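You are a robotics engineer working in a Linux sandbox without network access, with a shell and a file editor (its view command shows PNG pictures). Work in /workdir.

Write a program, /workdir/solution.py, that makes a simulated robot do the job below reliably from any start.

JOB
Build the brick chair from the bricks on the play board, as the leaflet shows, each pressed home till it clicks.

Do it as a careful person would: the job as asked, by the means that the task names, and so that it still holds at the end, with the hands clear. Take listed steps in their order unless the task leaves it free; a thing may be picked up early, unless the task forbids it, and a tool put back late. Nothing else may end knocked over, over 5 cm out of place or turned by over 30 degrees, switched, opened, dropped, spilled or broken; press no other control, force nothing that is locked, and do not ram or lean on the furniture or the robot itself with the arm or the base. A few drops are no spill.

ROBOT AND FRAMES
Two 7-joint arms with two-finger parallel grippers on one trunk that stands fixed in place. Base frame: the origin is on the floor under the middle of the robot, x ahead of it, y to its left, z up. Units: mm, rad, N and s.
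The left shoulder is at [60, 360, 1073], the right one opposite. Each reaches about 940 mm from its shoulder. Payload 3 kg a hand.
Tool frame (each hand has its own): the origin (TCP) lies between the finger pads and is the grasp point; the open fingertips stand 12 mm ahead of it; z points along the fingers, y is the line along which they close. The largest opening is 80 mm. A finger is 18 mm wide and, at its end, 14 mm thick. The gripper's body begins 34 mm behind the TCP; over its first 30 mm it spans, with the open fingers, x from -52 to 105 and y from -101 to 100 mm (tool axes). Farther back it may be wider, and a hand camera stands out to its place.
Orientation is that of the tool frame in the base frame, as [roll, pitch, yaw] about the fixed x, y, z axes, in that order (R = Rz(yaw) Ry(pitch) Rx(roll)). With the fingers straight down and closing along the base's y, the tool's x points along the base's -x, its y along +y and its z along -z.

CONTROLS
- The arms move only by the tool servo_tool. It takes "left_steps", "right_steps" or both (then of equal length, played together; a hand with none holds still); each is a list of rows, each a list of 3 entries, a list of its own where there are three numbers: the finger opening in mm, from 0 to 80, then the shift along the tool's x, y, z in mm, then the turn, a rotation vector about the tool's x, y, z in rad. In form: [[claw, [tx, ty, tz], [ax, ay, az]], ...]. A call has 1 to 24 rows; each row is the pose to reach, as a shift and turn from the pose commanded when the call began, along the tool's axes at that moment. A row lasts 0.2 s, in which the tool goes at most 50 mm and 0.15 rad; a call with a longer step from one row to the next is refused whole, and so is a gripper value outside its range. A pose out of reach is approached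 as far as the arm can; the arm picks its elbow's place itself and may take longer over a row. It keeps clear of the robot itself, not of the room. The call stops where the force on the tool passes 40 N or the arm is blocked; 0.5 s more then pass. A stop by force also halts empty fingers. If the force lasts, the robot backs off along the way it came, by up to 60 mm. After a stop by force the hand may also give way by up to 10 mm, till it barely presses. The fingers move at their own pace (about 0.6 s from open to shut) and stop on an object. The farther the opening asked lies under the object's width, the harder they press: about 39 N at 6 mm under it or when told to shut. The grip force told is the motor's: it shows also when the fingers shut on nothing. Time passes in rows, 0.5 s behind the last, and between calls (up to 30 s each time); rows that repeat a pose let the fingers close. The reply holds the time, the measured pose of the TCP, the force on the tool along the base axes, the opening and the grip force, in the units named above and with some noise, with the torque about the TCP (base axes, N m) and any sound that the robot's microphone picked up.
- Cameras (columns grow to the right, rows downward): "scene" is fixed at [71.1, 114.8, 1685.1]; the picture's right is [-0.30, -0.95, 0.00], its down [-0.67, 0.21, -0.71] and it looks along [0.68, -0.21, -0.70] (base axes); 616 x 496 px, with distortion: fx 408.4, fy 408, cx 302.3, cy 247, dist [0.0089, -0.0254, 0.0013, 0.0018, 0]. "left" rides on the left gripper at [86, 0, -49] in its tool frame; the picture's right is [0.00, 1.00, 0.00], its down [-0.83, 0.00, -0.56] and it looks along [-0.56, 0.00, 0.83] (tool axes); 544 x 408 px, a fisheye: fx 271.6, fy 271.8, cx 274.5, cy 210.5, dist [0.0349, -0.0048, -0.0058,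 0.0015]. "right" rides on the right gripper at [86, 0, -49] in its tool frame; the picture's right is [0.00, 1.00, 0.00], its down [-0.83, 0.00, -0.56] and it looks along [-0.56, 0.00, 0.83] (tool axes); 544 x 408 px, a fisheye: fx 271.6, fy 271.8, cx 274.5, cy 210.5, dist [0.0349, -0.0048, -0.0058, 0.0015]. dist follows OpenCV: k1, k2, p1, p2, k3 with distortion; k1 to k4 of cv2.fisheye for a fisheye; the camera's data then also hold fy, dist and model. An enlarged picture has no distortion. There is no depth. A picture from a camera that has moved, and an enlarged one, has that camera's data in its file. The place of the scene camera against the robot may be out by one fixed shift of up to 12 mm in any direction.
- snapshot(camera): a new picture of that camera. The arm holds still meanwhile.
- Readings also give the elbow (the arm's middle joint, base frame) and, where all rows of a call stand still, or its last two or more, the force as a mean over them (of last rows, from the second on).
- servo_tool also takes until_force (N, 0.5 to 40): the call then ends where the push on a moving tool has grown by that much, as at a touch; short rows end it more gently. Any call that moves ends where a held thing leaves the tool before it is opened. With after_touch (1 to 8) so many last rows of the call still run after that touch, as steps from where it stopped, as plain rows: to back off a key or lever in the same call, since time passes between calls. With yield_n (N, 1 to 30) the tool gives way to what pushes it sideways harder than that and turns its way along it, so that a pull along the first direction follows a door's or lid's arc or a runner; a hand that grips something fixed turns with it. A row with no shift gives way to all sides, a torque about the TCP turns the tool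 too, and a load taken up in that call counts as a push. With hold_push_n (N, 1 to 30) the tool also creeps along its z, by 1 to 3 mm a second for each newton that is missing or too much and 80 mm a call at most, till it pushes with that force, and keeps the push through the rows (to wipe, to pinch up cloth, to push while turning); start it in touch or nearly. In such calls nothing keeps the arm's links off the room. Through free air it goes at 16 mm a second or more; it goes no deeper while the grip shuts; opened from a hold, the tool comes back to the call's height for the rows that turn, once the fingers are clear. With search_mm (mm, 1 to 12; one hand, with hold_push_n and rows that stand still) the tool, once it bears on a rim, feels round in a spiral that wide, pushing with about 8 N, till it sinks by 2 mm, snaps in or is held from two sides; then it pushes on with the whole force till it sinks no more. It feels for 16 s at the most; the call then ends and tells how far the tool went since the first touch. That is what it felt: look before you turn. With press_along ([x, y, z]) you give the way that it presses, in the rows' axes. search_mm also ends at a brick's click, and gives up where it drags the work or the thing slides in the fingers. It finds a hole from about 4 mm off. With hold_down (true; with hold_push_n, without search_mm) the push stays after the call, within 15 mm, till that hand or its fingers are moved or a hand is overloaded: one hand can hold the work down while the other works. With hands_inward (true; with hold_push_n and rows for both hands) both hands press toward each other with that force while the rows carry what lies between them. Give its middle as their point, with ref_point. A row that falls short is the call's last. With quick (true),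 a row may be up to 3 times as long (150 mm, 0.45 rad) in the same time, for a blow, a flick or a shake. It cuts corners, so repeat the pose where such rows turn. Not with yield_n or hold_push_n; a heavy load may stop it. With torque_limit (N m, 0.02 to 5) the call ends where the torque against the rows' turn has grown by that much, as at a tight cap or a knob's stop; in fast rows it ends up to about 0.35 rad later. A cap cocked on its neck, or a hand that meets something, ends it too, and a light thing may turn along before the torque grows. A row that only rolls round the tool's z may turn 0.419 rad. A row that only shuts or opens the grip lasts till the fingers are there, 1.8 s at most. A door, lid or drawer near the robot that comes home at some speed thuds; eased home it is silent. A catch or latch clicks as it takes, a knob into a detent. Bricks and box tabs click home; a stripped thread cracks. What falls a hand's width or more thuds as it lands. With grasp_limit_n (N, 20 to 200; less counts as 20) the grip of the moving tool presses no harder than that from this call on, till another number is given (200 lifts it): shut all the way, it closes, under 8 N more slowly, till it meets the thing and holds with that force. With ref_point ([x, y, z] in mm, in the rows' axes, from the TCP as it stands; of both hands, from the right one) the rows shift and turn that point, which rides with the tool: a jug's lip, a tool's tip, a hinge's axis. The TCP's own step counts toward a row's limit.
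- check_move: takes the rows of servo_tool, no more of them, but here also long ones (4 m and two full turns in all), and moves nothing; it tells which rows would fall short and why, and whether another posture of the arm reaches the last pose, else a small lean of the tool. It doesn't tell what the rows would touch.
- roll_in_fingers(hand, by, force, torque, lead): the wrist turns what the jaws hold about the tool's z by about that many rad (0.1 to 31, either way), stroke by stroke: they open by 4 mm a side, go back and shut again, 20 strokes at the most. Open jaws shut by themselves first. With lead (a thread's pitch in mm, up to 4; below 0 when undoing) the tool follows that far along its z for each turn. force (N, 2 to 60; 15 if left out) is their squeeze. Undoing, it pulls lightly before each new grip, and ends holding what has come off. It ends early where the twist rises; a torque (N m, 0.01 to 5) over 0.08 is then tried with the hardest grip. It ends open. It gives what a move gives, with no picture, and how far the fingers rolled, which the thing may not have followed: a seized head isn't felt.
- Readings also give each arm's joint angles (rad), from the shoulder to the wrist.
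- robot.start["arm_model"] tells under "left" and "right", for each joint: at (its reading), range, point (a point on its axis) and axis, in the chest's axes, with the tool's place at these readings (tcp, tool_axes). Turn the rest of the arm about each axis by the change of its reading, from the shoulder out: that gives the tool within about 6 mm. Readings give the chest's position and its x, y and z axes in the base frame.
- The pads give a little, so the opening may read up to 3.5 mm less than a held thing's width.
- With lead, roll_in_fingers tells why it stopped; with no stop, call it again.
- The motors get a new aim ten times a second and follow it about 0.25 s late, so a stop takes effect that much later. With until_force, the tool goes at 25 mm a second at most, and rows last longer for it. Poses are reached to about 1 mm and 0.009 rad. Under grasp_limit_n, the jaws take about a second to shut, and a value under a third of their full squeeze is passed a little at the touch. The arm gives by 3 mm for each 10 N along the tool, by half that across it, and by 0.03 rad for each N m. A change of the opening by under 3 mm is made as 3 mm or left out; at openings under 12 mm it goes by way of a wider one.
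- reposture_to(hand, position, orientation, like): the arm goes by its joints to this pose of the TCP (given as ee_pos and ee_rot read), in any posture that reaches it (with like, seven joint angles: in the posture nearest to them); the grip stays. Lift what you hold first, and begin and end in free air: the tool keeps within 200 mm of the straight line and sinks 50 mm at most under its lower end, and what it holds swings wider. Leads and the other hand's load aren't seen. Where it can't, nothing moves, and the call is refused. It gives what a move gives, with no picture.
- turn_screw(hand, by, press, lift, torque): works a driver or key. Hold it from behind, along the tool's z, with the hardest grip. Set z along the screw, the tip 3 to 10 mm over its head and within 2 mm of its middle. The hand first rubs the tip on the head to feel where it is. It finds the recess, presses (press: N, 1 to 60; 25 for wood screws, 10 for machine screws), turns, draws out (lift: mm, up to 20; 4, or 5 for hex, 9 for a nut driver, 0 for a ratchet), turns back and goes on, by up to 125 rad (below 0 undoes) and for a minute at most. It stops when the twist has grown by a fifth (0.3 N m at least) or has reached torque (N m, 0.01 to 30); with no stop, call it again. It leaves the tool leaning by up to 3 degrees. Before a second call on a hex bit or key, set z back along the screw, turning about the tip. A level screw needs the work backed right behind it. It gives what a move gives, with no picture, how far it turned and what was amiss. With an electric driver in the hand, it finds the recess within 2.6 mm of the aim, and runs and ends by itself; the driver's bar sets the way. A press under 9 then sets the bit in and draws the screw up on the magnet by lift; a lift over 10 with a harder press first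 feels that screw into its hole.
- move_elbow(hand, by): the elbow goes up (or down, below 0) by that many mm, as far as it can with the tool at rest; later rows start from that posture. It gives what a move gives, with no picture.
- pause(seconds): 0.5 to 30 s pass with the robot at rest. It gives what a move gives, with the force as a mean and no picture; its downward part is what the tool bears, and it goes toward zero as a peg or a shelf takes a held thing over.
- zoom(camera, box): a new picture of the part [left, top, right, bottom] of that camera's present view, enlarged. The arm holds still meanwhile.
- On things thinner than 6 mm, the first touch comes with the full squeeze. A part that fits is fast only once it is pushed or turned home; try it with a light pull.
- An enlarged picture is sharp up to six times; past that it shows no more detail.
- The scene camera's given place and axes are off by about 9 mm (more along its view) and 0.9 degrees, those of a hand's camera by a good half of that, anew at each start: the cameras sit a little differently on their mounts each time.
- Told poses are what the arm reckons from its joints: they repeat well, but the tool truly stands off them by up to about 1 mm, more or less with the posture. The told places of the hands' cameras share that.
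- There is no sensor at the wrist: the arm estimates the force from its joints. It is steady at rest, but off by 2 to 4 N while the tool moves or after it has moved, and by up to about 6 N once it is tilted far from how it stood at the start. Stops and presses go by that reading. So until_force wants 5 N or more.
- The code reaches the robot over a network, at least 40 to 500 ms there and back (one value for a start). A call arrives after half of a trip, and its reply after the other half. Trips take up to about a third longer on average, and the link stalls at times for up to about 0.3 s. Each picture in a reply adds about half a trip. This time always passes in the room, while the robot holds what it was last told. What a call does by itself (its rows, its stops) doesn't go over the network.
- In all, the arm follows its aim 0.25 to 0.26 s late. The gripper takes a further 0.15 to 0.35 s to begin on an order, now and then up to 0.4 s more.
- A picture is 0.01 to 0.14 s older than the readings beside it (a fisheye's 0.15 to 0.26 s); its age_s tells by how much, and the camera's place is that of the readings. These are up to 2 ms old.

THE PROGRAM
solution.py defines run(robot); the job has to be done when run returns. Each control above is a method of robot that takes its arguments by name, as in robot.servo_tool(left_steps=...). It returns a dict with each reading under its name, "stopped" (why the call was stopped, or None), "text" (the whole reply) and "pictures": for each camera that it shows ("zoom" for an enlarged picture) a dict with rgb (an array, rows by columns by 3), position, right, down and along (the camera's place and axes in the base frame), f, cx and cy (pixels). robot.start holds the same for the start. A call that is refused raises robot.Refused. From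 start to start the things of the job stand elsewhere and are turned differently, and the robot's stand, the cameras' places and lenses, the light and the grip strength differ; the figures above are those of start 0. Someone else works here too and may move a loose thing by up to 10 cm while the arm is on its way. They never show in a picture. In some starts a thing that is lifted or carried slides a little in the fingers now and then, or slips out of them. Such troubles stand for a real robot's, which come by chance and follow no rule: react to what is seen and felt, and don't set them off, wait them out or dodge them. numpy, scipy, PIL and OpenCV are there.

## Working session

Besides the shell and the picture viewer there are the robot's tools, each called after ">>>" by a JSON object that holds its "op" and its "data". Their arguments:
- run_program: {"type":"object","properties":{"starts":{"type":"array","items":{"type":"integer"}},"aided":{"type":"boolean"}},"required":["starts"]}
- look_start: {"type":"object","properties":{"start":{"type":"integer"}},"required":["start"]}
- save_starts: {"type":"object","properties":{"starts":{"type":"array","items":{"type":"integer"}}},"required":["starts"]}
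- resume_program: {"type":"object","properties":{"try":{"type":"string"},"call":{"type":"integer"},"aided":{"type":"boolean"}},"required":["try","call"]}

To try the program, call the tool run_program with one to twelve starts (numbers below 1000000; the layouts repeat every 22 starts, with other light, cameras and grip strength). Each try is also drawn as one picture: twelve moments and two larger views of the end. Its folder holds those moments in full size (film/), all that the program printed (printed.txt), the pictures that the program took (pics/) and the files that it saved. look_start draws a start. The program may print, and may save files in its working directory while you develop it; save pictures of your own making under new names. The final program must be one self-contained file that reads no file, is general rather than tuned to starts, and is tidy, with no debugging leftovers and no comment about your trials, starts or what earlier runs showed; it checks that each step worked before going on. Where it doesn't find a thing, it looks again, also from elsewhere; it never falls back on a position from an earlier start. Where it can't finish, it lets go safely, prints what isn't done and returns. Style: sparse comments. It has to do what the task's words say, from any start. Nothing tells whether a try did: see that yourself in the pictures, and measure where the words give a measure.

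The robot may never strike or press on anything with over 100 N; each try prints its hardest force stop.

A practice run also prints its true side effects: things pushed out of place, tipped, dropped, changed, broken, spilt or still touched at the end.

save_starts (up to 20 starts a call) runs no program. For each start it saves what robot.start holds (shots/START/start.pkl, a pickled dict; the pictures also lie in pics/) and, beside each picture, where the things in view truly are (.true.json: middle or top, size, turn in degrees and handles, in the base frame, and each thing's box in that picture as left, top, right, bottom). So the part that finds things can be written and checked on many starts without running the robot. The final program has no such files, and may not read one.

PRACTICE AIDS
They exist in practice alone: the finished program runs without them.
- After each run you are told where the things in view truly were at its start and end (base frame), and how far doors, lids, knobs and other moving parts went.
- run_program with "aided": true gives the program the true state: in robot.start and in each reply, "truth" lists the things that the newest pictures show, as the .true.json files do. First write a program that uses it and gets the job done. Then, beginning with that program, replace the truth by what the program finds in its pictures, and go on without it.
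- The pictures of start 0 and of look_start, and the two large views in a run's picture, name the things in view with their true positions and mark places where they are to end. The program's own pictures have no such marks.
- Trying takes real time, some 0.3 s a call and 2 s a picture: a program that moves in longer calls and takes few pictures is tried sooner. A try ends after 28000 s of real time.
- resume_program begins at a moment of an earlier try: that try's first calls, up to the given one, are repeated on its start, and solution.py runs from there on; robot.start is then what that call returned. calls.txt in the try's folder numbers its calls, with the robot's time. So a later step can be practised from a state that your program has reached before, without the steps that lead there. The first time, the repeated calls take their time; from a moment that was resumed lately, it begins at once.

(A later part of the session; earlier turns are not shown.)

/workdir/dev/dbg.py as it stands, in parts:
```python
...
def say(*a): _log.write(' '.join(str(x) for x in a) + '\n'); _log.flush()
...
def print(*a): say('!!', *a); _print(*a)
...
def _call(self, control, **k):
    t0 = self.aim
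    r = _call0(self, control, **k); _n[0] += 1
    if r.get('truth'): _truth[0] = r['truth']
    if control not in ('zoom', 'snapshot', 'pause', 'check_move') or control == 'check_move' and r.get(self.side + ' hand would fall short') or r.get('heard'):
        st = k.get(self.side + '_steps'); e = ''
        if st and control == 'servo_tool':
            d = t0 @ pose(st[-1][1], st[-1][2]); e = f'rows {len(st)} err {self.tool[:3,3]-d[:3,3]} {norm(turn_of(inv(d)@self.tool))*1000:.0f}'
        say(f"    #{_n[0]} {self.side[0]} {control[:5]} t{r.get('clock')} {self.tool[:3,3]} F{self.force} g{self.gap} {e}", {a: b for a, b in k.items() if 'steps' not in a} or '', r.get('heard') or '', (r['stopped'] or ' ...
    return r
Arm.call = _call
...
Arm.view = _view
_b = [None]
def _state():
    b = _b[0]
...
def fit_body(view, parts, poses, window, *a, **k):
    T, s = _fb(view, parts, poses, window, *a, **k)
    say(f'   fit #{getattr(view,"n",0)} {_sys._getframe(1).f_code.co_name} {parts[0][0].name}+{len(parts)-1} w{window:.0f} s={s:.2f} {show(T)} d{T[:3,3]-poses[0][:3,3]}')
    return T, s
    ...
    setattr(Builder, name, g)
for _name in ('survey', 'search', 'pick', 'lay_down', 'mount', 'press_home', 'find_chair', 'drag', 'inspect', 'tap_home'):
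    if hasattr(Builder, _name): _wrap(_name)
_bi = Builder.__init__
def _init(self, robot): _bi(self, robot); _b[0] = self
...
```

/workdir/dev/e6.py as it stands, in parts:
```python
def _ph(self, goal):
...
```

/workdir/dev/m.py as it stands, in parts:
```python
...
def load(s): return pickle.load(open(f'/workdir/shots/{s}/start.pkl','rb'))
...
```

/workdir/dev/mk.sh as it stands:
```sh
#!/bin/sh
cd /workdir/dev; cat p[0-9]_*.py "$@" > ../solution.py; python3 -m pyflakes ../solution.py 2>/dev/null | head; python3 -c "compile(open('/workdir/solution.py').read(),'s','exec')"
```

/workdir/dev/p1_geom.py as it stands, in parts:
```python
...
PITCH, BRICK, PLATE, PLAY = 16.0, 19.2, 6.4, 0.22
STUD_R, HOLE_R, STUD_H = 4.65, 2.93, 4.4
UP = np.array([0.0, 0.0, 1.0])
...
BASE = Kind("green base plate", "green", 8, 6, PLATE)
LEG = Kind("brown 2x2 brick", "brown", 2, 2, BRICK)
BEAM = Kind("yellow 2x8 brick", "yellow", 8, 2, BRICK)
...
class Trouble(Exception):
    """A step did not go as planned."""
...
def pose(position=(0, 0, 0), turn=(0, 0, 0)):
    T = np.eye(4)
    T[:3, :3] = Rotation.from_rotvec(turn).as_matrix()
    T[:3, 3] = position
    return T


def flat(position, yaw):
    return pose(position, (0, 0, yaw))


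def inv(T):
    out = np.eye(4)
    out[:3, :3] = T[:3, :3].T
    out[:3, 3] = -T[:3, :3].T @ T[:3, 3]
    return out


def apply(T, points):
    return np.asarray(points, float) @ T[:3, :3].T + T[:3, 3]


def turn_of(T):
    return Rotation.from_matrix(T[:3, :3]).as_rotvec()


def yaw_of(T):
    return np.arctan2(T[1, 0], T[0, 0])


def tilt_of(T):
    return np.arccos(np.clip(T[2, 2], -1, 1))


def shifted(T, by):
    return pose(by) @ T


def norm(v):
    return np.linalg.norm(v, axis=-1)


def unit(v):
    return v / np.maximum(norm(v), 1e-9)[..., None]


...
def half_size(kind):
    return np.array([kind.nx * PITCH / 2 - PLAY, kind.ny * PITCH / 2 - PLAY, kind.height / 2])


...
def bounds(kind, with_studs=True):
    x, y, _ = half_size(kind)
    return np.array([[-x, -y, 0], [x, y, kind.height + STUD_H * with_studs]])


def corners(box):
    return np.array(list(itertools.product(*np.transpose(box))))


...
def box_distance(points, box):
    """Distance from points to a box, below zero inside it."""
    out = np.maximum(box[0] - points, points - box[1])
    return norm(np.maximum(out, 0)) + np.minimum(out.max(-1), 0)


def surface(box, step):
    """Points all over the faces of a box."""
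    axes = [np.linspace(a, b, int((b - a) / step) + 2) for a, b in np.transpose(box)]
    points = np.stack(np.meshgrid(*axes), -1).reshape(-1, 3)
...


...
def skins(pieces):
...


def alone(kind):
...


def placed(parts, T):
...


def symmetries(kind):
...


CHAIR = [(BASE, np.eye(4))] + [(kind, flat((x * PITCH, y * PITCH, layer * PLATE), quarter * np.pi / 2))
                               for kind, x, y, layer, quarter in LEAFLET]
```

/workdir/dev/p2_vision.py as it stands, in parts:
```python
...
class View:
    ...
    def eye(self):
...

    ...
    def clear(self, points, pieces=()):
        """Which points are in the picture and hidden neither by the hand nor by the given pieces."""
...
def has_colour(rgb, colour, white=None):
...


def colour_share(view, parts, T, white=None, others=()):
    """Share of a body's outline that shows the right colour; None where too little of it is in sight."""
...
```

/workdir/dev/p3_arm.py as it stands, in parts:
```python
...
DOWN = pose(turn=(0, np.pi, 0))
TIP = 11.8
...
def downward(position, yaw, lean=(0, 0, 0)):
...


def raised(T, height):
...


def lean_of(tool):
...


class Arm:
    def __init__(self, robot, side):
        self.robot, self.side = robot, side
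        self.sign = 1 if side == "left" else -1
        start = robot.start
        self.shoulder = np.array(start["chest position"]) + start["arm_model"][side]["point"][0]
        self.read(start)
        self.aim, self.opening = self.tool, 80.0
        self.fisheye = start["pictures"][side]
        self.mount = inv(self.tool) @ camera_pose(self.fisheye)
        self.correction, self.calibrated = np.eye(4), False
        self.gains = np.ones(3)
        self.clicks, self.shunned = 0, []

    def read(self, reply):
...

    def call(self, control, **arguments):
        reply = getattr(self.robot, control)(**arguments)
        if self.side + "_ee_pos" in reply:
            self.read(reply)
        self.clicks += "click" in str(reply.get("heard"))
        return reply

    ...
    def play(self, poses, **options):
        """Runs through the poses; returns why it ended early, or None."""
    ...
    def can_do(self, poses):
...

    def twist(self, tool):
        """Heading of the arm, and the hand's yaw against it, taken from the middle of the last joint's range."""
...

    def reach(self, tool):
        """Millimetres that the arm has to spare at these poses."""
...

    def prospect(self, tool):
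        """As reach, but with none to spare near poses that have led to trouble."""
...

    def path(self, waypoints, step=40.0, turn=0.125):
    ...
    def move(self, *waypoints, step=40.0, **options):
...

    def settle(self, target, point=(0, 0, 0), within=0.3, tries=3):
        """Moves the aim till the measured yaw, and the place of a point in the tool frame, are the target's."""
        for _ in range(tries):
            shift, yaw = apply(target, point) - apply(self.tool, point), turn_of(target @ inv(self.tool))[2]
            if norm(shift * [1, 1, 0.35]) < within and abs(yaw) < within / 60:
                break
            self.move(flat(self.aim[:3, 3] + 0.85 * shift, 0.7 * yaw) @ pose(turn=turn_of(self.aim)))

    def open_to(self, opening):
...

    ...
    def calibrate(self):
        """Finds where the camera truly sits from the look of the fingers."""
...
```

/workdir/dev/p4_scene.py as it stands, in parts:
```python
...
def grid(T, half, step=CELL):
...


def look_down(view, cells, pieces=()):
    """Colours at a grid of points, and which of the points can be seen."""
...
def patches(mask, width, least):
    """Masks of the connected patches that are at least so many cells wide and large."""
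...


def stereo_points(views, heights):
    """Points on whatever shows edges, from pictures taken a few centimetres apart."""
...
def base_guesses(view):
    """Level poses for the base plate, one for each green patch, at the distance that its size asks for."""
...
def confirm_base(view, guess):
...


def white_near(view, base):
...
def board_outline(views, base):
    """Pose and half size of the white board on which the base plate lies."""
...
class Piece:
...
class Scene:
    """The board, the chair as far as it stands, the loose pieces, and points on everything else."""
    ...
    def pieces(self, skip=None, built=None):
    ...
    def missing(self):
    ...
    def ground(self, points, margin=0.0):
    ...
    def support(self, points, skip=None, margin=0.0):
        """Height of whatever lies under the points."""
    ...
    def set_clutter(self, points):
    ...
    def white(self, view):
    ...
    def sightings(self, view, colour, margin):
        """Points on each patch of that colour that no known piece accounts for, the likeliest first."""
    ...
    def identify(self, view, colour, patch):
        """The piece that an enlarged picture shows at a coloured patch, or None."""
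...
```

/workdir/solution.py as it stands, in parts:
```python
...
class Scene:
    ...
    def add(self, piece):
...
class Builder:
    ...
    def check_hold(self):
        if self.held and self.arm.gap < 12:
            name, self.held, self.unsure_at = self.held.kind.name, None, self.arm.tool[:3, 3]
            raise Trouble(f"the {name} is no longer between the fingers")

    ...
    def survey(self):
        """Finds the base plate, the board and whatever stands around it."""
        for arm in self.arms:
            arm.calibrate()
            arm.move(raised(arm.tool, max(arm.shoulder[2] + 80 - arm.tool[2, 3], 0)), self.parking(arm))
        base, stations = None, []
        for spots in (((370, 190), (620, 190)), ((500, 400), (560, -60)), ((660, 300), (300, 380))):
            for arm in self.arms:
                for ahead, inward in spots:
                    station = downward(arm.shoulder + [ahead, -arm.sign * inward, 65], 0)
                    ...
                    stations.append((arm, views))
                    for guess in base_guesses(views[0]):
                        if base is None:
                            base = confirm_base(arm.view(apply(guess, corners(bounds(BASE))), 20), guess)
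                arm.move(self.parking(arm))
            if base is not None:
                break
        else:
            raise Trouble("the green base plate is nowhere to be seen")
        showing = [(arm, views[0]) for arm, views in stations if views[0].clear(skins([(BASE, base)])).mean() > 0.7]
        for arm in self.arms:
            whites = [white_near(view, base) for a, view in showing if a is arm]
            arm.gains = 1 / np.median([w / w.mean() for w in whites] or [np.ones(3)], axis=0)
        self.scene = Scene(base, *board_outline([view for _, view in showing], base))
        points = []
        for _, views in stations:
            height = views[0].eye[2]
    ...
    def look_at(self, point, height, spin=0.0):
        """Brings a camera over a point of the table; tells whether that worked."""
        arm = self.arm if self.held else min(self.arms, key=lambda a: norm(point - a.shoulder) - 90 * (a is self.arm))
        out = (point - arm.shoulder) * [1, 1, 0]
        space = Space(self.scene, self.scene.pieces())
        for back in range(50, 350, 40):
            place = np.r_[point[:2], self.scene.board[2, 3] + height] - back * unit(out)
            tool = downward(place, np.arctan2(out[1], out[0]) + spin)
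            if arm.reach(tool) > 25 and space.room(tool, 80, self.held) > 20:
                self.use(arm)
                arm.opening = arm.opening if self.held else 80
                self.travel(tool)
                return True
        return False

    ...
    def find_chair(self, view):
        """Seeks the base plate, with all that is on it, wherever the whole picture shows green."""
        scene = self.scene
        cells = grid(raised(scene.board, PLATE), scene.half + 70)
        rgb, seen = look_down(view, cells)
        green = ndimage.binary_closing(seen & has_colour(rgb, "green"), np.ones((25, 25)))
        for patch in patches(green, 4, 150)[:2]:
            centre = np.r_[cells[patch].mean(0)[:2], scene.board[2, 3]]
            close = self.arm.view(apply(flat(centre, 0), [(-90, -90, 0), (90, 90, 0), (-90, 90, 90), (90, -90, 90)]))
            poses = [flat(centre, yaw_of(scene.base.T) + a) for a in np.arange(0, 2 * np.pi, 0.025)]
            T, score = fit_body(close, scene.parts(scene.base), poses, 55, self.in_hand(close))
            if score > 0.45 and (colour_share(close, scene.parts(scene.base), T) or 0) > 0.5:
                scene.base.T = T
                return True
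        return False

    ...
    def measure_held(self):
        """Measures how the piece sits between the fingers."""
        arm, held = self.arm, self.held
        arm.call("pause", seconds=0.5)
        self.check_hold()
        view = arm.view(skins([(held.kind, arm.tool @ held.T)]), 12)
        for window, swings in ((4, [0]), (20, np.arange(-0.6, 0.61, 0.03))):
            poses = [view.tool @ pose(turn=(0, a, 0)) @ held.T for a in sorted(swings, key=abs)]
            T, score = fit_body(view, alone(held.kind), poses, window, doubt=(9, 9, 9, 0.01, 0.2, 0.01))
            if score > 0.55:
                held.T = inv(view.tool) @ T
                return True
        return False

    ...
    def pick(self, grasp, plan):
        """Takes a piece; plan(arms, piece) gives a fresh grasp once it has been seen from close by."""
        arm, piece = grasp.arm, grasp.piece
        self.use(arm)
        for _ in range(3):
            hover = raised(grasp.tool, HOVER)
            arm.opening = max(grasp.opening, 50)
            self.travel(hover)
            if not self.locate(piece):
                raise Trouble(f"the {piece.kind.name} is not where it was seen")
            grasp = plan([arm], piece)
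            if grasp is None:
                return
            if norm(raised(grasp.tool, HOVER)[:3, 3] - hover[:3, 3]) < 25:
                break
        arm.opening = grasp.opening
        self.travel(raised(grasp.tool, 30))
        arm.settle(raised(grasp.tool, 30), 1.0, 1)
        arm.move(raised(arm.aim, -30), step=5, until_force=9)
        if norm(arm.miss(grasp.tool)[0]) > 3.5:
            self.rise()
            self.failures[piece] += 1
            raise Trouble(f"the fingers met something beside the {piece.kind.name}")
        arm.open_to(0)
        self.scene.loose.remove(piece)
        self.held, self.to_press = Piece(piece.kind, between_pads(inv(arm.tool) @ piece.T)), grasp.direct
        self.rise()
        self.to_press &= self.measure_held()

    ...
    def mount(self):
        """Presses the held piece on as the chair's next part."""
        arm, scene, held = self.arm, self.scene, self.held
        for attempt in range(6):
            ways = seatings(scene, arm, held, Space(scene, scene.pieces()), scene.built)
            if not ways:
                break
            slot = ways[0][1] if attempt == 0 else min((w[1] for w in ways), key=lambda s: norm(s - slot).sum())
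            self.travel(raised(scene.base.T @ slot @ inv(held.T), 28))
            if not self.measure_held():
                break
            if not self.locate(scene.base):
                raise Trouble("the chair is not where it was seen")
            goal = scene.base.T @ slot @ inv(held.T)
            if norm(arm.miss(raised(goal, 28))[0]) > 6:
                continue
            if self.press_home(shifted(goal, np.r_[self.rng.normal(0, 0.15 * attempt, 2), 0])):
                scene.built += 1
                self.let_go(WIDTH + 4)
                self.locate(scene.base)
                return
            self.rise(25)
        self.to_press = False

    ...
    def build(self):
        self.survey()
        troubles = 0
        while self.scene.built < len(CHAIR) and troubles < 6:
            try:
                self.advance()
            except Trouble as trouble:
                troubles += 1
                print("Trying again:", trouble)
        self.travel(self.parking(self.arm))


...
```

```bash
cd /workdir/dev && cp p5_plan.py old_p5.txt && cp p6_build.py old_p6.txt && cat > p5_plan.py <<'E'


# ---------------------------------------------------------------- planning

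WIDTH = 2 * half_size(LEG)[1]
HOVER = 50.0
# Gripper's body, camera, and wrist, for y >= 0 in the tool frame.
BODY = np.array([[[-52, -1, -75], [40, 101, -34]], [[40, -1, -95], [108, 50, -34]],
                 [[-60, -1, -120], [60, 104, -75]], [[-75, -1, -290], [75, 75, -120]]], float)
UNDERSIDE = np.vstack([surface(box, 25) * [1, s, 1] for box in BODY[:2] for s in (1, -1)])

Grasp = namedtuple("Grasp", "cost arm piece tool opening direct")


def cheapest(options):
    return min((option for option in options if option), key=lambda option: option[0], default=None)


def finger_boxes(opening):
    y = opening / 2
    return np.array([[[-9.5, y, -10], [9.5, y + 14, TIP]], [[-10.5, y + 3, -19], [10.5, y + 20, -10]],
                     [[-11, y + 9, -34], [11, y + 24, -19]]])


class Space:
    """Tells how much room the hand has among the given pieces and the scene's other things."""

    def __init__(self, scene, pieces):
        self.scene, self.points = scene, skins(pieces)

    def room(self, tool, opening, load=None):
        back = inv(tool)
        boxes = np.concatenate([finger_boxes(opening), BODY]).transpose(1, 0, 2)
        under = apply(tool, UNDERSIDE)
        room = (under[:, 2] - self.scene.ground(under, 20)).min() - 4
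        for points, radius, margins in ((self.points, 170, [0.5] * 3 + [3] * 4), (self.scene.clutter, 380, 13)):
            near = apply(back, points[norm(points - tool[:3, 3]) < radius])
            if len(near) and room > -15:
                mirrored = np.c_[near[:, 0], np.abs(near[:, 1]), near[:, 2]]
                room = min(room, (box_distance(mirrored[:, None], boxes) - margins).min())
                if load:
                    room = min(room, box_distance(apply(inv(load.T), near), bounds(load.kind)).min() - np.min(margins))
        return room


def apart(points, pieces):
    """Least distance, seen from above, between points and pieces."""
    return min(box_distance(apply(inv(T), points)[:, :2], bounds(kind)[:, :2]).min(initial=1e6) for kind, T in pieces)


def neighbours(scene, pieces, within, skip=None):
    """The loose pieces near the given ones, the nearest first."""
    gaps = [(apart(skins([(p.kind, p.T)]), pieces), p) for p in scene.loose if p is not skip]
    return [p for gap, p in sorted(gaps, key=lambda g: g[0]) if gap < within]


@lru_cache(None)
def grasp_table(kind):
    """Tool poses in a piece's frame, their costs, and which of them can press the piece home."""
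    end = half_size(kind)[0] - 14
    rows = []
    for turn, lean, roll, skew, offset in itertools.product(
            symmetries(kind), (0, 0.15, -0.15, 0.3, -0.3, 0.45, -0.45, 0.6, -0.6, 0.75, -0.75),
            (0, 0.15, -0.15, 0.28, -0.28), (0, 0.3, -0.3), (0, end / 2, -end / 2, end, -end) if end > 9 else (0,)):
        lift = 6.5 - 4 * abs(lean) if kind.height > PLATE else 0.3
        anchor = pose((offset, 0, lift + 5 * np.cos(lean) + 9 * abs(np.sin(lean))), (0, 0, skew))
        tool = turn @ anchor @ pose(turn=(roll, 0, 0)) @ pose(turn=(0, lean, 0)) @ DOWN @ pose((0, 0, 5 - TIP))
        cost = 30 * abs(lean) + 110 * abs(roll) + 130 * abs(skew) + 0.45 * abs(offset)
        rows.append((tool, cost, not (roll or skew or offset) and abs(lean) < 0.35))
    return tuple(np.array(column) for column in zip(*rows))


def fit_fingers(scene, piece, tool):
    """The tool centred on the piece and kept off what is under it, with the width to span; None if it would not hold."""
    body = surface(bounds(piece.kind, False), 3)
    column = np.vstack([apply(raised(piece.T, -drop), body) for drop in (0, 6, 12)])
    for _ in range(2):
        local = apply(inv(tool), column)
        span = local[(np.abs(local[:, 0]) < 12) & (local[:, 2] < TIP + 1), 1]
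        if not len(span):
            return None
        tool, width = tool @ pose((0, (span.min() + span.max()) / 2, 0)), np.ptp(span)
        tips = apply(tool, [(x, s * (width / 2 + y), TIP) for x in (-9, 9) for s in (1, -1) for y in (0, 9, 19)])
        floor = scene.ground(tips, 2) + 0.3
        if skins([(piece.kind, piece.T)])[:, 2].min() > scene.board[2, 3] + 4:
            floor = np.maximum(floor, scene.support(tips, piece) + 1.5)
        tool = raised(tool, max(0, (floor - tips[:, 2]).max()))
    local = apply(inv(tool) @ piece.T, body)
    local = local[np.abs(local[:, 0]) < 9]
    for side in (1, -1):
        face = local[side * local[:, 1] > (side * local[:, 1]).max(initial=0) - 3.5]
        if TIP - face[:, 2].min(initial=99) < 3:
            return None
    return tool, width


def grasps(scene, arm, piece, space, direct=False):
    """Grasps that the arm has room and reach for, roughly the cheapest first."""
    local, cost, plain = grasp_table(piece.kind)
    tools = piece.T @ local
    spare = arm.prospect(tools)
    cost = cost + 20 * norm(lean_of(tools)) + 0.5 * np.maximum(25 - spare, 0) + 2 * np.abs(arm.twist(tools)[1])
    usable = (spare > 5) & (norm(lean_of(tools)) < 0.8) & (plain | (not direct))
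    for k in [k for k in np.argsort(cost) if usable[k]][:500]:
        if space.room(raised(tools[k], 5), WIDTH + 6) < 0:
            continue
        tool, width = fit_fingers(scene, piece, tools[k]) or (None, 99)
        for slack in (7, 3):
            opening = width + 2 * slack
            room = min(space.room(raised(tool, z), opening) for z in (0, 20, 40)) if opening < 80 else -1
            if room > 0:
                yield Grasp(cost[k] + 7 - slack + 3 * max(4 - room, 0), arm, piece, tool, opening, direct)
                break


def any_grasp(scene, arms, piece, pieces=None, direct=False):
    space = Space(scene, scene.pieces(piece) if pieces is None else pieces)
    return cheapest(g for arm in arms for g in itertools.islice(grasps(scene, arm, piece, space, direct), 4))


def seatings(scene, arm, held, space, index):
    """Ways (cost, slot) in which the arm can press a held piece on as that part of the chair."""
    found = []
    for turn in symmetries(held.kind):
        slot = CHAIR[index][1] @ turn
        tool = scene.base.T @ slot @ inv(held.T)
        spare = min(arm.prospect(tool), arm.reach(raised(tool, HOVER)))
        room = space.room(tool, WIDTH + 3) if spare > 10 else -1
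        if room > 0:
            found.append((0.3 * max(50 - spare, 0) + 2 * abs(arm.twist(tool)[1]) + 3 * max(1.5 - room, 0), slot))
    return sorted(found, key=lambda f: f[0])


def direct_grasp(scene, arms, piece, index, site):
    """The best grasp that can go on to press the piece on as that part of the chair, among the site's pieces."""
    space, site = Space(scene, scene.pieces(piece, index)), Space(scene, site)
    return cheapest(grasp._replace(cost=grasp.cost + cost) for arm in arms
                    for grasp in itertools.islice(grasps(scene, arm, piece, space, True), 6)
                    for cost, _ in seatings(scene, arm, Piece(piece.kind, inv(grasp.tool) @ piece.T), site, index))


def walled_in(scene, arms, piece):
    """Whether the chair's next part would make a piece harder to take."""
    now, then = (placed(CHAIR[:n], scene.base.T) for n in (scene.built, scene.built + 1))
    for direct in (True, False):
        if any_grasp(scene, arms, piece, then, direct):
            return False
        if any_grasp(scene, arms, piece, now, direct):
            return True
    return False


def free_spot(scene, arm, arms, held, keep_out=()):
    """A pose on the board where the arm can lay the held piece so that it is easy to take again."""
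    index = max(k for k, part in enumerate(CHAIR) if part[0] is held.kind)
    space, taken = Space(scene, scene.pieces()), np.vstack([skins([*scene.pieces(), *keep_out]), scene.clutter])
    centres = grid(scene.board, scene.half - 25, 15).reshape(-1, 3)
    centres = centres[cKDTree(taken[:, :2]).query(centres[:, :2])[0] > 24]
    spots = np.array([flat(c, yaw) for c in centres for yaw in np.arange(12) * np.pi / 6]).reshape(-1, 4, 4)
    tools = spots @ inv(held.T)
    spare = arm.prospect(tools)
    upright = np.max([a.reach(spots @ turn @ raised(DOWN, 15)) for a in arms for turn in symmetries(BEAM)], axis=0)
    cost = (norm(tools[:, :3, 3] - arm.tool[:3, 3]) + 25 * np.abs(arm.twist(tools)[1] - arm.twist(arm.tool)[1])
            + 3 * np.maximum(40 - np.minimum(spare, upright), 0))
    order = [k for k in np.argsort(cost) if spare[k] > 8
             and scene.inset(apply(spots[k], corners(bounds(held.kind)))).min() > 6]
    gaps = {k: apart(taken[norm(taken - spots[k, :3, 3]) < 110], [(held.kind, spots[k])]) for k in order}
    for distance, use in ((23, index), (12, index), (23, scene.built), (12, scene.built), (6, None)):
        site = placed(CHAIR[:index], scene.base.T)
        for k in [k for k in order if gaps[k] > distance and (use is None or upright[k] > 15)][:250]:
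            piece = Piece(held.kind, spots[k])
            if space.room(tools[k], WIDTH + 10) > 0 and (
                    use is None or direct_grasp(scene, arms, piece, index, site) if use in (None, index)
                    else any_grasp(scene, arms, piece, direct=True)):
                return piece.T
    raise Trouble("there is no free spot for the " + held.kind.name)


def workable(scene, arms, base, margin=0.0):
    """Whether the board bears the chair at that pose, with the places of the parts to come in one arm's reach."""
    slots = np.array([raised(base @ slot, 15) for _, slot in CHAIR[scene.built:]])
    spare = max(np.max([arm.reach(slots @ turn @ DOWN) for turn in symmetries(BEAM)], axis=0).min() for arm in arms)
    return scene.inset(apply(base, corners(bounds(BASE)))).min() > margin - 7 and spare > 15 + 2 * margin


def fingertip_hold(scene, arms, piece, point=(0, 0, 0), shift=(0, 0, 0)):
    """The best pose in which shut fingers bear on a piece above a point of it, and can go on by a shift."""
    top = apply(piece.T, point)
    top[2] = scene.support(top + 200 * UP)
    if piece is not scene.base:
        top = apply(piece.T, np.add(point, (piece.kind.height + STUD_H) * UP))
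    here, there = Space(scene, scene.pieces()), Space(scene, scene.pieces(piece))
    found = []
    for arm, lean, yaw in itertools.product(arms, (0, 0.2, 0.4, 0.6), np.arange(12) * np.pi / 6 + yaw_of(piece.T)):
        tool = downward(top, yaw, lean * unit(np.cross(top - arm.shoulder, UP))) @ pose((0, 0, -TIP))
        tool = raised(tool, top[2] - apply(tool, corners(np.array([[-9, -14, TIP], [9, 14, TIP]])))[:, 2].min())
        end = shifted(tool, np.add(shift, 3 * UP))
        if min(arm.prospect(tool), arm.reach(end)) > 8 and min(here.room(raised(tool, 3), 0), there.room(end, 0)) > 0:
            cost = 40 * lean + 2 * abs(arm.twist(tool)[1]) + 0.3 * max(40 - arm.reach(tool), 0)
            found.append(Grasp(cost + 0.4 * norm(np.array(point)), arm, piece, tool, 0, False))
    return cheapest(found)


def slides(scene, piece, fixed):
    """Straight slides (shift, poses passed, loose pieces in the way) for a piece, the least trouble first."""
    inset = scene.inset(piece.T[:3, 3])
    beside = skins([(piece.kind, piece.T)])[:, 2].min() < scene.board[2, 3] - 5 and tilt_of(piece.T) < 0.06
    walls = np.vstack([skins([(p.kind, p.T) for p in fixed]), scene.clutter[scene.clutter[:, 2] < piece.T[2, 3] + 50]])
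    found = []
    for a, distance in itertools.product(np.arange(16) * np.pi / 8, (15, 30, 50, 75, 105, 140, 180, 230)):
        shift = distance * scene.board[:3, :3] @ [np.cos(a), np.sin(a), 0]
        swept = [(piece.kind, shifted(piece.T, t * shift)) for t in np.linspace(8 / distance, 1, distance // 20 + 2)]
        new = scene.inset(piece.T[:3, 3] + shift)
        if (abs(new - inset) < 3 if beside else new > min(25, inset)) and apart(walls, swept) > 2:
            found.append((shift, swept, neighbours(scene, swept, 3, piece)))
    return sorted(found, key=lambda f: norm(f[0]) + 100 * len(f[2]))


def route(scene, arm, goal, load=None):
    """Rows from the arm's pose to the goal that keep clear of everything, as low as can be."""
    space, opening = Space(scene, scene.pieces()), max(arm.gap, arm.opening)
    need = min(10, space.room(arm.aim, opening, load) - 1, space.room(goal, opening, load) - 1)

    def over(T, z):
        T = raised(T, z - T[2, 3])
        inward = unit((arm.shoulder - T[:3, 3]) * [1, 1, 0])
        return shifted(T, inward * np.clip(1.3 * (3 - arm.reach(T)), 0, 80))

    low = max(arm.aim[2, 3], goal[2, 3])
    middle_way = downward(arm.shoulder + [450, -arm.sign * 200, 0], 0)
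    ways = [[goal]] + [[over(T, low + rise) for T in (arm.aim, *via, goal)] + [goal]
                       for via in ((), (middle_way,)) for rise in (0, 25, 50, 90, 140, 200, 280)]
    for waypoints in ways:
        poses = arm.path(waypoints, 22 if load else 40)
        if (arm.reach(np.array(poses)).min() > min(0, arm.reach(arm.aim) - 1)
                and all(space.room(T, opening, load) >= need for T in poses) and arm.can_do(poses)):
            return poses
    arm.shunned.append(goal)
    raise Trouble(f"the {arm.side} hand finds no free way")


def between_pads(T):
    """A piece's pose in the tool frame once the pads have squared it up."""
    return pose(T[:3, 3] * [1, 0, 1], (0, np.arctan2(-T[0, 2], -T[2, 2]), 0)) @ DOWN


def firm(held):
    """Whether a piece sits between the pads so that it can be pressed on."""
    top = apply(held.T, held.kind.height * UP)
    return abs(top[0]) < 8 and top[2] < TIP - 3 and held.T[2, 2] < -0.9
E
cat > p6_build.py <<'E'


# ---------------------------------------------------------------- building

class Builder:
    def __init__(self, robot):
        self.arms = [Arm(robot, side) for side in ("left", "right")]
        self.arm, self.scene = self.arms[0], None
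        self.held, self.to_press, self.keep_out = None, False, ()
        self.unsure_at = None
        self.rng = np.random.default_rng(0)

    # ---- moving about

    def travel(self, goal):
        arm = self.arm
        arm.aim = arm.tool
        stopped = arm.play(route(self.scene, arm, goal, self.held) + [goal])
        self.check_hold()
        if stopped:
            arm.shunned.append(goal)
            raise Trouble(f"the {arm.side} hand was stopped on its way: {stopped}")

    def rise(self, height=HOVER):
        self.arm.move(raised(self.arm.tool, height), step=15)

    def rise_clear(self):
        """Lifts the fingers, and what they hold, above the chair."""
        top = skins(self.scene.pieces())[:, 2].max()
        self.rise(max(top + 45 - self.arm.tool[2, 3], 0))

    def park(self):
        arm = self.arm
        try:
            self.travel(arm.parking)
        except Trouble:
            self.rise(max(arm.shoulder[2] - arm.tool[2, 3], 0))
            arm.reposture(arm.parking)

    def use(self, arm):
        if arm is not self.arm:
            self.park()
            self.arm = arm

    def check_hold(self):
        if self.held and self.arm.gap < WIDTH - 8:
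            name, self.held, self.unsure_at = self.held.kind.name, None, self.arm.tool[:3, 3]
            raise Trouble(f"the {name} is no longer between the fingers")

    # ---- looking

    def survey(self):
        """Finds the base plate, the board and whatever stands around it."""
        for arm in self.arms:
            arm.calibrate()
            arm.move(raised(arm.tool, max(arm.shoulder[2] + 80 - arm.tool[2, 3], 0)), arm.parking)
        base, stations = None, []
        for spots in (((370, 190), (620, 190)), ((500, 400), (560, -60)), ((660, 300), (300, 380))):
            for arm in self.arms:
                for ahead, inward in spots:
                    station = downward(arm.shoulder + [ahead, -arm.sign * inward, 65], 0)
                    arm.move(station)
                    if not arm.calibrated:
                        arm.calibrate()
                    views = []
                    for step in ((-40, 0, 0), (0, 40 * arm.sign, 0), (0, 0, 0)):
                        arm.move(shifted(station, step))
                        views.insert(0, arm.view())
                    stations.append((arm, views))
                    for guess in base_guesses(views[0]):
                        if base is None:
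                            base = confirm_base(arm.view(apply(guess, corners(bounds(BASE))), 20), guess)
                arm.move(arm.parking)
            if base is not None:
                break
        else:
            raise Trouble("the green base plate is nowhere to be seen")
        showing = [(arm, views[0]) for arm, views in stations if views[0].clear(skins([(BASE, base)])).mean() > 0.7]
        for arm in self.arms:
            whites = [white_near(view, base) for a, view in showing if a is arm]
            arm.gains = 1 / np.median([w / w.mean() for w in whites] or [np.ones(3)], axis=0)
        self.scene = Scene(base, *board_outline([view for _, view in showing], base))
        points = []
        for _, views in stations:
            height = views[0].eye[2]
            points.append(stereo_points(views, height - 1 / np.linspace(1 / (height - base[2, 3] + 40), 1 / 100, 70)))
        self.scene.set_clutter(np.vstack(points))
        self.search()

    def look_at(self, point, height, spin=0.0):
        """Brings a camera over a point of the table; tells whether that worked."""
        arm = self.arm if self.held else min(self.arms, key=lambda a: norm(point - a.shoulder) - 90 * (a is self.arm))
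        out = (point - arm.shoulder) * [1, 1, 0]
        space = Space(self.scene, self.scene.pieces())
        for back in range(50, 350, 40):
            place = np.r_[point[:2], self.scene.board[2, 3] + height] - back * unit(out)
            tool = downward(place, np.arctan2(out[1], out[0]) + spin)
            if arm.prospect(tool) > 25 and space.room(tool, 80, self.held) > 20:
                self.use(arm)
                arm.opening = arm.opening if self.held else 80
                self.travel(tool)
                return True
        return False

    def search(self):
        """Looks over the table, from one place after another, till the chair and every piece are accounted for."""
        scene, chair_seen = self.scene, False
        places = [(apply(scene.board, (*(scene.half * xy), 0)), height, margin) for xy, height, margin in (
            [((x, 0), 250, 70) for x in (-0.55, 0.55)] +
            [((x, y), 190, 150) for x, y in ((0.8, 0.7), (0.8, -0.8), (0, -0.9), (-0.8, -0.8), (-0.8, 0.7), (0, 0.7))])]
        if self.unsure_at is not None:
            places.insert(0, (self.unsure_at, 200, 110))
        self.rise_clear()
        for point, height, margin in places:
            if not self.look_at(point, height + self.rng.uniform(0, 30), self.rng.uniform(-0.4, 0.4)):
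                continue
            view = self.arm.view()
            if not chair_seen and view.clear(skins([(BASE, scene.base.T)])).mean() > 0.6:
                chair_seen = self.locate(scene.base) or self.find_chair(view)
            for piece in list(scene.loose):
                others = scene.pieces(piece) + self.in_hand(view)
                share = colour_share(view, alone(piece.kind), piece.T, scene.white(view), others)
                if share is not None and share < 0.25:
                    scene.loose.remove(piece)
            for colour in ("yellow", "orange", "red", "brown") * (not self.held):
                self.add_pieces(view, colour, margin)
            if chair_seen and (self.held or not scene.missing()):
                break
        self.unsure_at = None

    def add_pieces(self, view, colour, margin):
        scene, tried = self.scene, []
        while len(tried) < 3 and any(kind.colour == colour for kind in scene.missing()):
            fresh = [p for p in scene.sightings(view, colour, margin) if all(norm(p.mean(0) - t) > 12 for t in tried)]
            if not fresh:
                break
            piece = scene.identify(self.arm.view(fresh[0], 30), colour, fresh[0])
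            if piece:
                scene.add(piece)
            else:
                tried.append(fresh[0].mean(0))

    def find_chair(self, view):
        """Seeks the base plate, with all that is on it, wherever the whole picture shows green."""
        scene = self.scene
        cells = grid(raised(scene.board, PLATE), scene.half + 70)
        rgb, seen = look_down(view, cells)
        green = ndimage.binary_closing(seen & has_colour(rgb, "green"), np.ones((25, 25)))
        for patch in patches(green, 4, 150)[:2]:
            centre = np.r_[cells[patch].mean(0)[:2], scene.board[2, 3]]
            close = self.arm.view(apply(flat(centre, 0), [(-90, -90, 0), (90, 90, 0), (-90, 90, 90), (90, -90, 90)]))
            poses = [flat(centre, yaw_of(scene.base.T) + a) for a in np.arange(0, 2 * np.pi, 0.025)]
            T, score = fit_body(close, scene.parts(scene.base), poses, 55, self.in_hand(close))
            if score > 0.5 and (colour_share(close, scene.parts(scene.base), T) or 0) > 0.5:
                scene.base.T = T
                return True
        return False

    def in_hand(self, view):
        return [(self.held.kind, view.tool @ self.held.T)] if self.held else []

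    def locate(self, piece):
        """Measures anew where a loose piece or the chair stands; returns the picture if it was still there."""
        scene, parts = self.scene, self.scene.parts(piece)
        self.arm.call("pause", seconds=0.5)
        view = self.arm.view(skins(placed(parts, piece.T)), 14)
        others = scene.pieces(piece) + self.in_hand(view)
        for window, spins in ((10, [0]), (24, np.arange(-0.3, 0.31, 0.03))):
            T, score = fit_body(view, parts, [piece.T @ flat((0, 0, 0), a) for a in sorted(spins, key=abs)], window, others)
            share = colour_share(view, parts, T, others=others)
            if score > (0.52 if piece is scene.base else 0.6) and (share is None or share > 0.4):
                piece.T = T
                return view
        self.unsure_at = piece.T[:3, 3]
        if piece is not scene.base:
            scene.loose.remove(piece)

    def measure_held(self):
        """Measures how the piece sits between the fingers."""
        arm, held = self.arm, self.held
        arm.call("pause", seconds=0.5)
        self.check_hold()
        view = arm.view(skins([(held.kind, arm.tool @ held.T)]), 12)
        for window, swings in ((4, [0]), (20, np.arange(-0.6, 0.61, 0.03))):
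            poses = [view.tool @ pose(turn=(0, a, 0)) @ held.T for a in sorted(swings, key=abs)]
            T, score = fit_body(view, alone(held.kind), poses, window, doubt=(9, 9, 9, 0.01, 0.2, 0.01))
            if score > 0.58:
                held.T = inv(view.tool) @ T
                return True
        return False

    def astray(self, view, index):
        """How far a part of the chair is seen to be off its place, in mm."""
        kind, expected = placed(CHAIR, self.scene.base.T)[index]
        others = self.scene.pieces()
        T, score = fit_body(view, alone(kind), [expected], 4, others[:index] + others[index + 1:])
        box = corners(bounds(kind))
        return norm(apply(T, box) - apply(expected, box)).max() if score > 0.55 else None

    # ---- handling

    def approach(self, grasp, plan):
        """Brings the fingers just over a piece; plan(arms) gives a fresh grasp once it has been seen from close by."""
        arm, piece = grasp.arm, grasp.piece
        self.use(arm)
        for _ in range(3):
            hover = raised(grasp.tool, HOVER)
            arm.opening = max(grasp.opening, 50)
            self.travel(hover)
            if not self.locate(piece):
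                raise Trouble(f"the {piece.kind.name} is not where it was seen")
            grasp = plan([arm])
            if grasp is None:
                raise Trouble(f"the {piece.kind.name} lies less handy than it seemed")
            if norm(raised(grasp.tool, HOVER)[:3, 3] - hover[:3, 3]) < 25:
                break
        arm.opening = grasp.opening
        self.travel(raised(grasp.tool, 30))
        arm.settle(raised(grasp.tool, 30), within=1.0, tries=1)
        return grasp

    def pick(self, grasp, plan, keep_out=()):
        grasp = self.approach(grasp, plan)
        arm, piece = grasp.arm, grasp.piece
        arm.move(raised(arm.aim, -30), step=5, until_force=9)
        if norm(arm.tool[:3, 3] - grasp.tool[:3, 3]) < 3.5:
            arm.open_to(0)
        if not arm.opening == 0 or abs(arm.gap - WIDTH) > 4:
            arm.shunned.append(grasp.tool)
            self.let_go(grasp.opening)
            self.unsure_at = piece.T[:3, 3]
            raise Trouble(f"the fingers did not get round the {piece.kind.name}")
        self.scene.loose.remove(piece)
        self.held, self.keep_out = Piece(piece.kind, between_pads(inv(arm.tool) @ piece.T)), keep_out
        self.to_press = grasp.direct
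        self.rise(40)
        self.to_press &= self.measure_held()

    def let_go(self, opening):
        self.arm.open_to(opening)
        self.held = None
        self.rise()

    def lay_down(self):
        arm, scene, held = self.arm, self.scene, self.held
        spot = free_spot(scene, arm, self.arms, held, self.keep_out)
        self.travel(raised(spot @ inv(held.T), 35))
        self.measure_held()
        goal = spot @ inv(held.T)
        arm.move(raised(goal, 15), step=10)
        self.check_hold()
        arm.move(raised(goal, -1.5), step=3, until_force=6)
        self.check_hold()
        piece = Piece(held.kind, spot)
        scene.loose.append(piece)
        self.let_go(arm.gap + 10)
        self.locate(piece)

    def mount(self):
        """Presses the held piece on as the chair's next part."""
        arm, scene, held = self.arm, self.scene, self.held
        slot, height = None, 28
        for _ in range(8):
            ways = [way for _, way in seatings(scene, arm, held, Space(scene, scene.pieces()), scene.built)]
            if not ways or not firm(held) or not workable(scene, self.arms, scene.base.T, -4):
                break
            slot = ways[0] if slot is None else min(ways, key=lambda way: norm(way - slot).sum())
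            self.travel(raised(scene.base.T @ slot @ inv(held.T), height))
            if not self.measure_held():
                break
            if not self.locate(scene.base):
                raise Trouble("the chair is not where it was seen")
            goal = scene.base.T @ slot @ inv(held.T)
            if norm(arm.tool[:3, 3] - raised(goal, height)[:3, 3]) > 8 or not firm(held):
                continue
            home = self.press_home(goal)
            dragged = (arm.tool @ held.T - goal @ held.T)[:3, 3] * [1, 1, 0]
            if home:
                scene.base.T = shifted(scene.base.T, dragged)
                return self.finish_part()
            height = 14
            arm.move(raised(arm.tool, raised(goal, height)[2, 3] - arm.tool[2, 3]), step=2)
        self.to_press = False

    def press_home(self, goal):
        """Sets the held piece on the studs and presses it home; tells whether it clicked."""
        arm, point, clicks = self.arm, self.held.T[:3, 3], self.arm.clicks

        def height():
            self.check_hold()
            return (apply(arm.tool, point) - apply(goal, point))[2]

        def press():
            for _ in range(10):
                if arm.clicks > clicks and height() < 1.5 or arm.force[2] - idle > 30:
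                    break
                arm.move(raised(arm.aim, -2))
            return arm.clicks > clicks and height() < 1.5

        arm.move(raised(goal, 6.5), step=6, until_force=10)
        for scatter in (0, 0.3, 0.4):
            if scatter:
                arm.move(raised(arm.aim, 4.5))
            arm.settle(shifted(goal, np.r_[self.rng.normal(0, scatter, 2), 6.5]), point)
            idle = arm.force[2]
            arm.move(raised(arm.aim, 2 - height()))
            if height() > STUD_H + 2:
                return False
            if height() < STUD_H - 0.7:
                break
        if height() < STUD_H - 0.7 and press():
            return True
        if arm.clicks == clicks:
            arm.play([arm.tool] * 2, hold_push_n=26, search_mm=3)
        return press()

    def finish_part(self):
        arm, scene = self.arm, self.scene
        arm.move(arm.tool)
        scene.built += 1
        self.let_go(WIDTH + 4)
        for each in self.arms:
            each.shunned.clear()
        view = self.locate(scene.base)
        if view:
            self.astray(view, scene.built - 1)

    def slide(self, piece, good, fixed):
        """Draws a piece or the chair along under the fingertips, to the handiest pose that good(pose, removed) accepts."""
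        scene = self.scene
        end = half_size(piece.kind)[0] - 16
        for shift, swept, blockers in slides(scene, piece, fixed):
            def plan(arms):
                points = (0, end, -end) if piece.kind.nx > 2 and piece is not scene.base else (0,)
                return cheapest(fingertip_hold(scene, arms, piece, (x, 0, 0), shift) for x in points)

            if not good(swept[-1][1], blockers) or not plan(self.arms):
                continue
            if blockers:
                return self.clear_away(blockers[0], swept, [*fixed, piece])
            grasp = self.approach(plan(self.arms), plan)
            arm = grasp.arm
            arm.move(raised(arm.aim, -22), step=8)
            arm.move(raised(arm.aim, -16), step=2, until_force=6)
            down = (-UP @ arm.aim[:3, :3]).tolist()
            arm.move(shifted(arm.aim, shift), step=10, hold_push_n=8, press_along=down)
            piece.T = shifted(piece.T, (arm.tool - grasp.tool)[:3, 3] * [1, 1, 0])
            self.rise(15)
            arm.opening = 60
            self.rise()
            return self.locate(piece)
        raise Trouble(f"the {piece.kind.name} cannot be moved")

    def clear_away(self, piece, keep_out=(), fixed=None):
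        """Takes a step towards laying a piece where it is handy and out of the way."""
        scene, fixed = self.scene, fixed or [self.scene.base]

        def without(removed):
            return placed(scene.parts(scene.base), scene.base.T) + [
                (p.kind, p.T) for p in scene.loose if p is not piece and p not in removed]

        def take(which):
            def plan(arms):
                return any_grasp(scene, arms, which)
            grasp = plan(self.arms)
            if grasp:
                self.pick(grasp, plan, keep_out)
            return grasp

        def handy(T, removed):
            grasp = any_grasp(scene, self.arms, Piece(piece.kind, T), without(removed))
            return grasp and grasp.cost < 35

        if take(piece):
            return
        near = [p for p in neighbours(scene, [(piece.kind, piece.T)], 22, piece) if p not in fixed]
        if not (any_grasp(scene, self.arms, piece, without(near)) and any(map(take, near))):
            self.slide(piece, handy, fixed)

    # ---- the job

    def fetch(self):
        """Takes the chair's next part, or first clears away what hinders that."""
        scene, index = self.scene, self.scene.built
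        kind, slot = placed(CHAIR, scene.base.T)[index]
        wanted = [p for p in neighbours(scene, [(BASE, scene.base.T)], np.inf) if p.kind is kind]

        def plan(arms, piece):
            return direct_grasp(scene, arms, piece, index, scene.pieces(piece))

        options = [g._replace(cost=g.cost + 10 * (g.arm is not self.arm) + 4 * k)
                   for k, g in enumerate(plan(self.arms, p) for p in wanted) if g]
        best = cheapest(options)
        others = [p for p in neighbours(scene, [(BASE, scene.base.T)], 110) if not best or p is not best.piece]
        on_chair = [p for p in neighbours(scene, [(BASE, scene.base.T)], -2) if p in others]
        crowding = [p for p in neighbours(scene, [(kind, slot)], 20)
                    if not best and skins([(p.kind, p.T)])[:, 2].max() > slot[2, 3]]
        for piece in itertools.chain(on_chair, crowding, (p for p in others if walled_in(scene, self.arms, p))):
            return self.clear_away(piece)
        if best:
            return self.pick(best, lambda arms: plan(arms, best.piece))
        awkward = cheapest(any_grasp(scene, self.arms, p) for p in wanted)
        self.clear_away(awkward.piece if awkward else wanted[self.rng.integers(len(wanted))])

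    def advance(self):
        scene = self.scene
        if self.unsure_at is not None:
            self.search()
        elif self.held:
            self.mount() if self.to_press else self.lay_down()
        elif not any(p.kind is CHAIR[scene.built][0] for p in scene.loose):
            self.search()
            if not any(p.kind is CHAIR[scene.built][0] for p in scene.loose):
                raise Trouble(f"no {CHAIR[scene.built][0].name} is to be seen")
        elif not workable(scene, self.arms, scene.base.T):
            self.slide(scene.base, lambda T, _: workable(scene, self.arms, T, 12), [])
        else:
            self.fetch()

    def build(self):
        self.survey()
        while self.scene.built < len(CHAIR):
            built, troubles = self.scene.built, 0
            for _ in range(40):
                try:
                    self.advance()
                except Trouble as trouble:
                    troubles += 1
                    print("Trying again:", trouble)
                    if troubles % 3 == 0:
                        for arm in self.arms:
                            del arm.shunned[:-1]
                if self.scene.built != built or troubles > 7:
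                    break
            if self.scene.built == built:
                break
        self.park()
E
python3 - <<'E'
import re
p='/workdir/dev/p3_arm.py';s=open(p).read()
s=s.replace("""        self.read(start)
""","""        self.parking = downward(self.shoulder + [270, self.sign * 120, 105], 0)
        self.usual_joints = list(start[side + "_joint angles"])
        self.read(start)
""")
s=s.replace("""        reply = getattr(self.robot, control)(**arguments)
""","""        try:
            reply = getattr(self.robot, control)(**arguments)
        except self.robot.Refused as refusal:
            raise Trouble(f"{control} was refused: {refusal}") from None
""")
s=s.replace("""    def settle(""","""    def reposture(self, goal):
        self.call("reposture_to", hand=self.side, position=goal[:3, 3].tolist(), like=self.usual_joints,
                  orientation=Rotation.from_matrix(goal[:3, :3]).as_euler("xyz").tolist())
        self.aim = self.tool

    def settle(""")
open(p,'w').write(s)
p='/workdir/dev/dbg.py';s=open(p).read()
s=s.replace("('survey', 'search', 'pick', 'lay_down', 'mount', 'press_home', 'find_chair', 'drag', 'inspect', 'tap_home')","('survey', 'search', 'pick', 'lay_down', 'mount', 'press_home', 'find_chair', 'slide', 'clear_away', 'inspect', 'tap_home', 'finish_part', 'turn_over')")
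s=s.replace("""d = t0 @ pose(st[-1][1], st[-1][2]); e = f'rows {len(st)} err {self.tool[:3,3]-d[:3,3]} {norm(turn_of(inv(d)@self.tool))*1000:.0f}'""",
"""d = t0 @ pose(st[-1][1], st[-1][2]); e = f'rows {len(st)} err {self.tool[:3,3]-d[:3,3]} {norm(turn_of(inv(d)@self.tool))*1000:.0f}'
            if len(st) > 5: e += f' tw {self.twist(self.tool)[1]:.2f} j7 {r[self.side + "_joint angles"][6]:.2f}'
            if _goal[0] is not None and _b[0].held: e += f' REL {apply(self.tool, _b[0].held.T[:3,3]) - apply(_goal[0], _b[0].held.T[:3,3])}'""")
s=s.replace("_b = [None]\n","_b = [None]; _goal = [None]\n")
s=s.replace("_bi = Builder.__init__","""_ph = Builder.press_home
def _press(self, goal):
    _goal[0] = goal; n = _n[0]
    try: ok = _ph(self, goal); say('PRESS', self.scene.built, ok, _n[0] - n); return ok
    finally: _goal[0] = None
Builder.press_home = _press
_as = Builder.astray
def _astray(self, view, index): d = _as(self, view, index); say('ASTRAY', index, d and round(d, 1)); return d
Builder.astray = _astray
_bi = Builder.__init__""")
open(p,'w').write(s)
E
./mk.sh dbg.py
```

```text
(no output)
```

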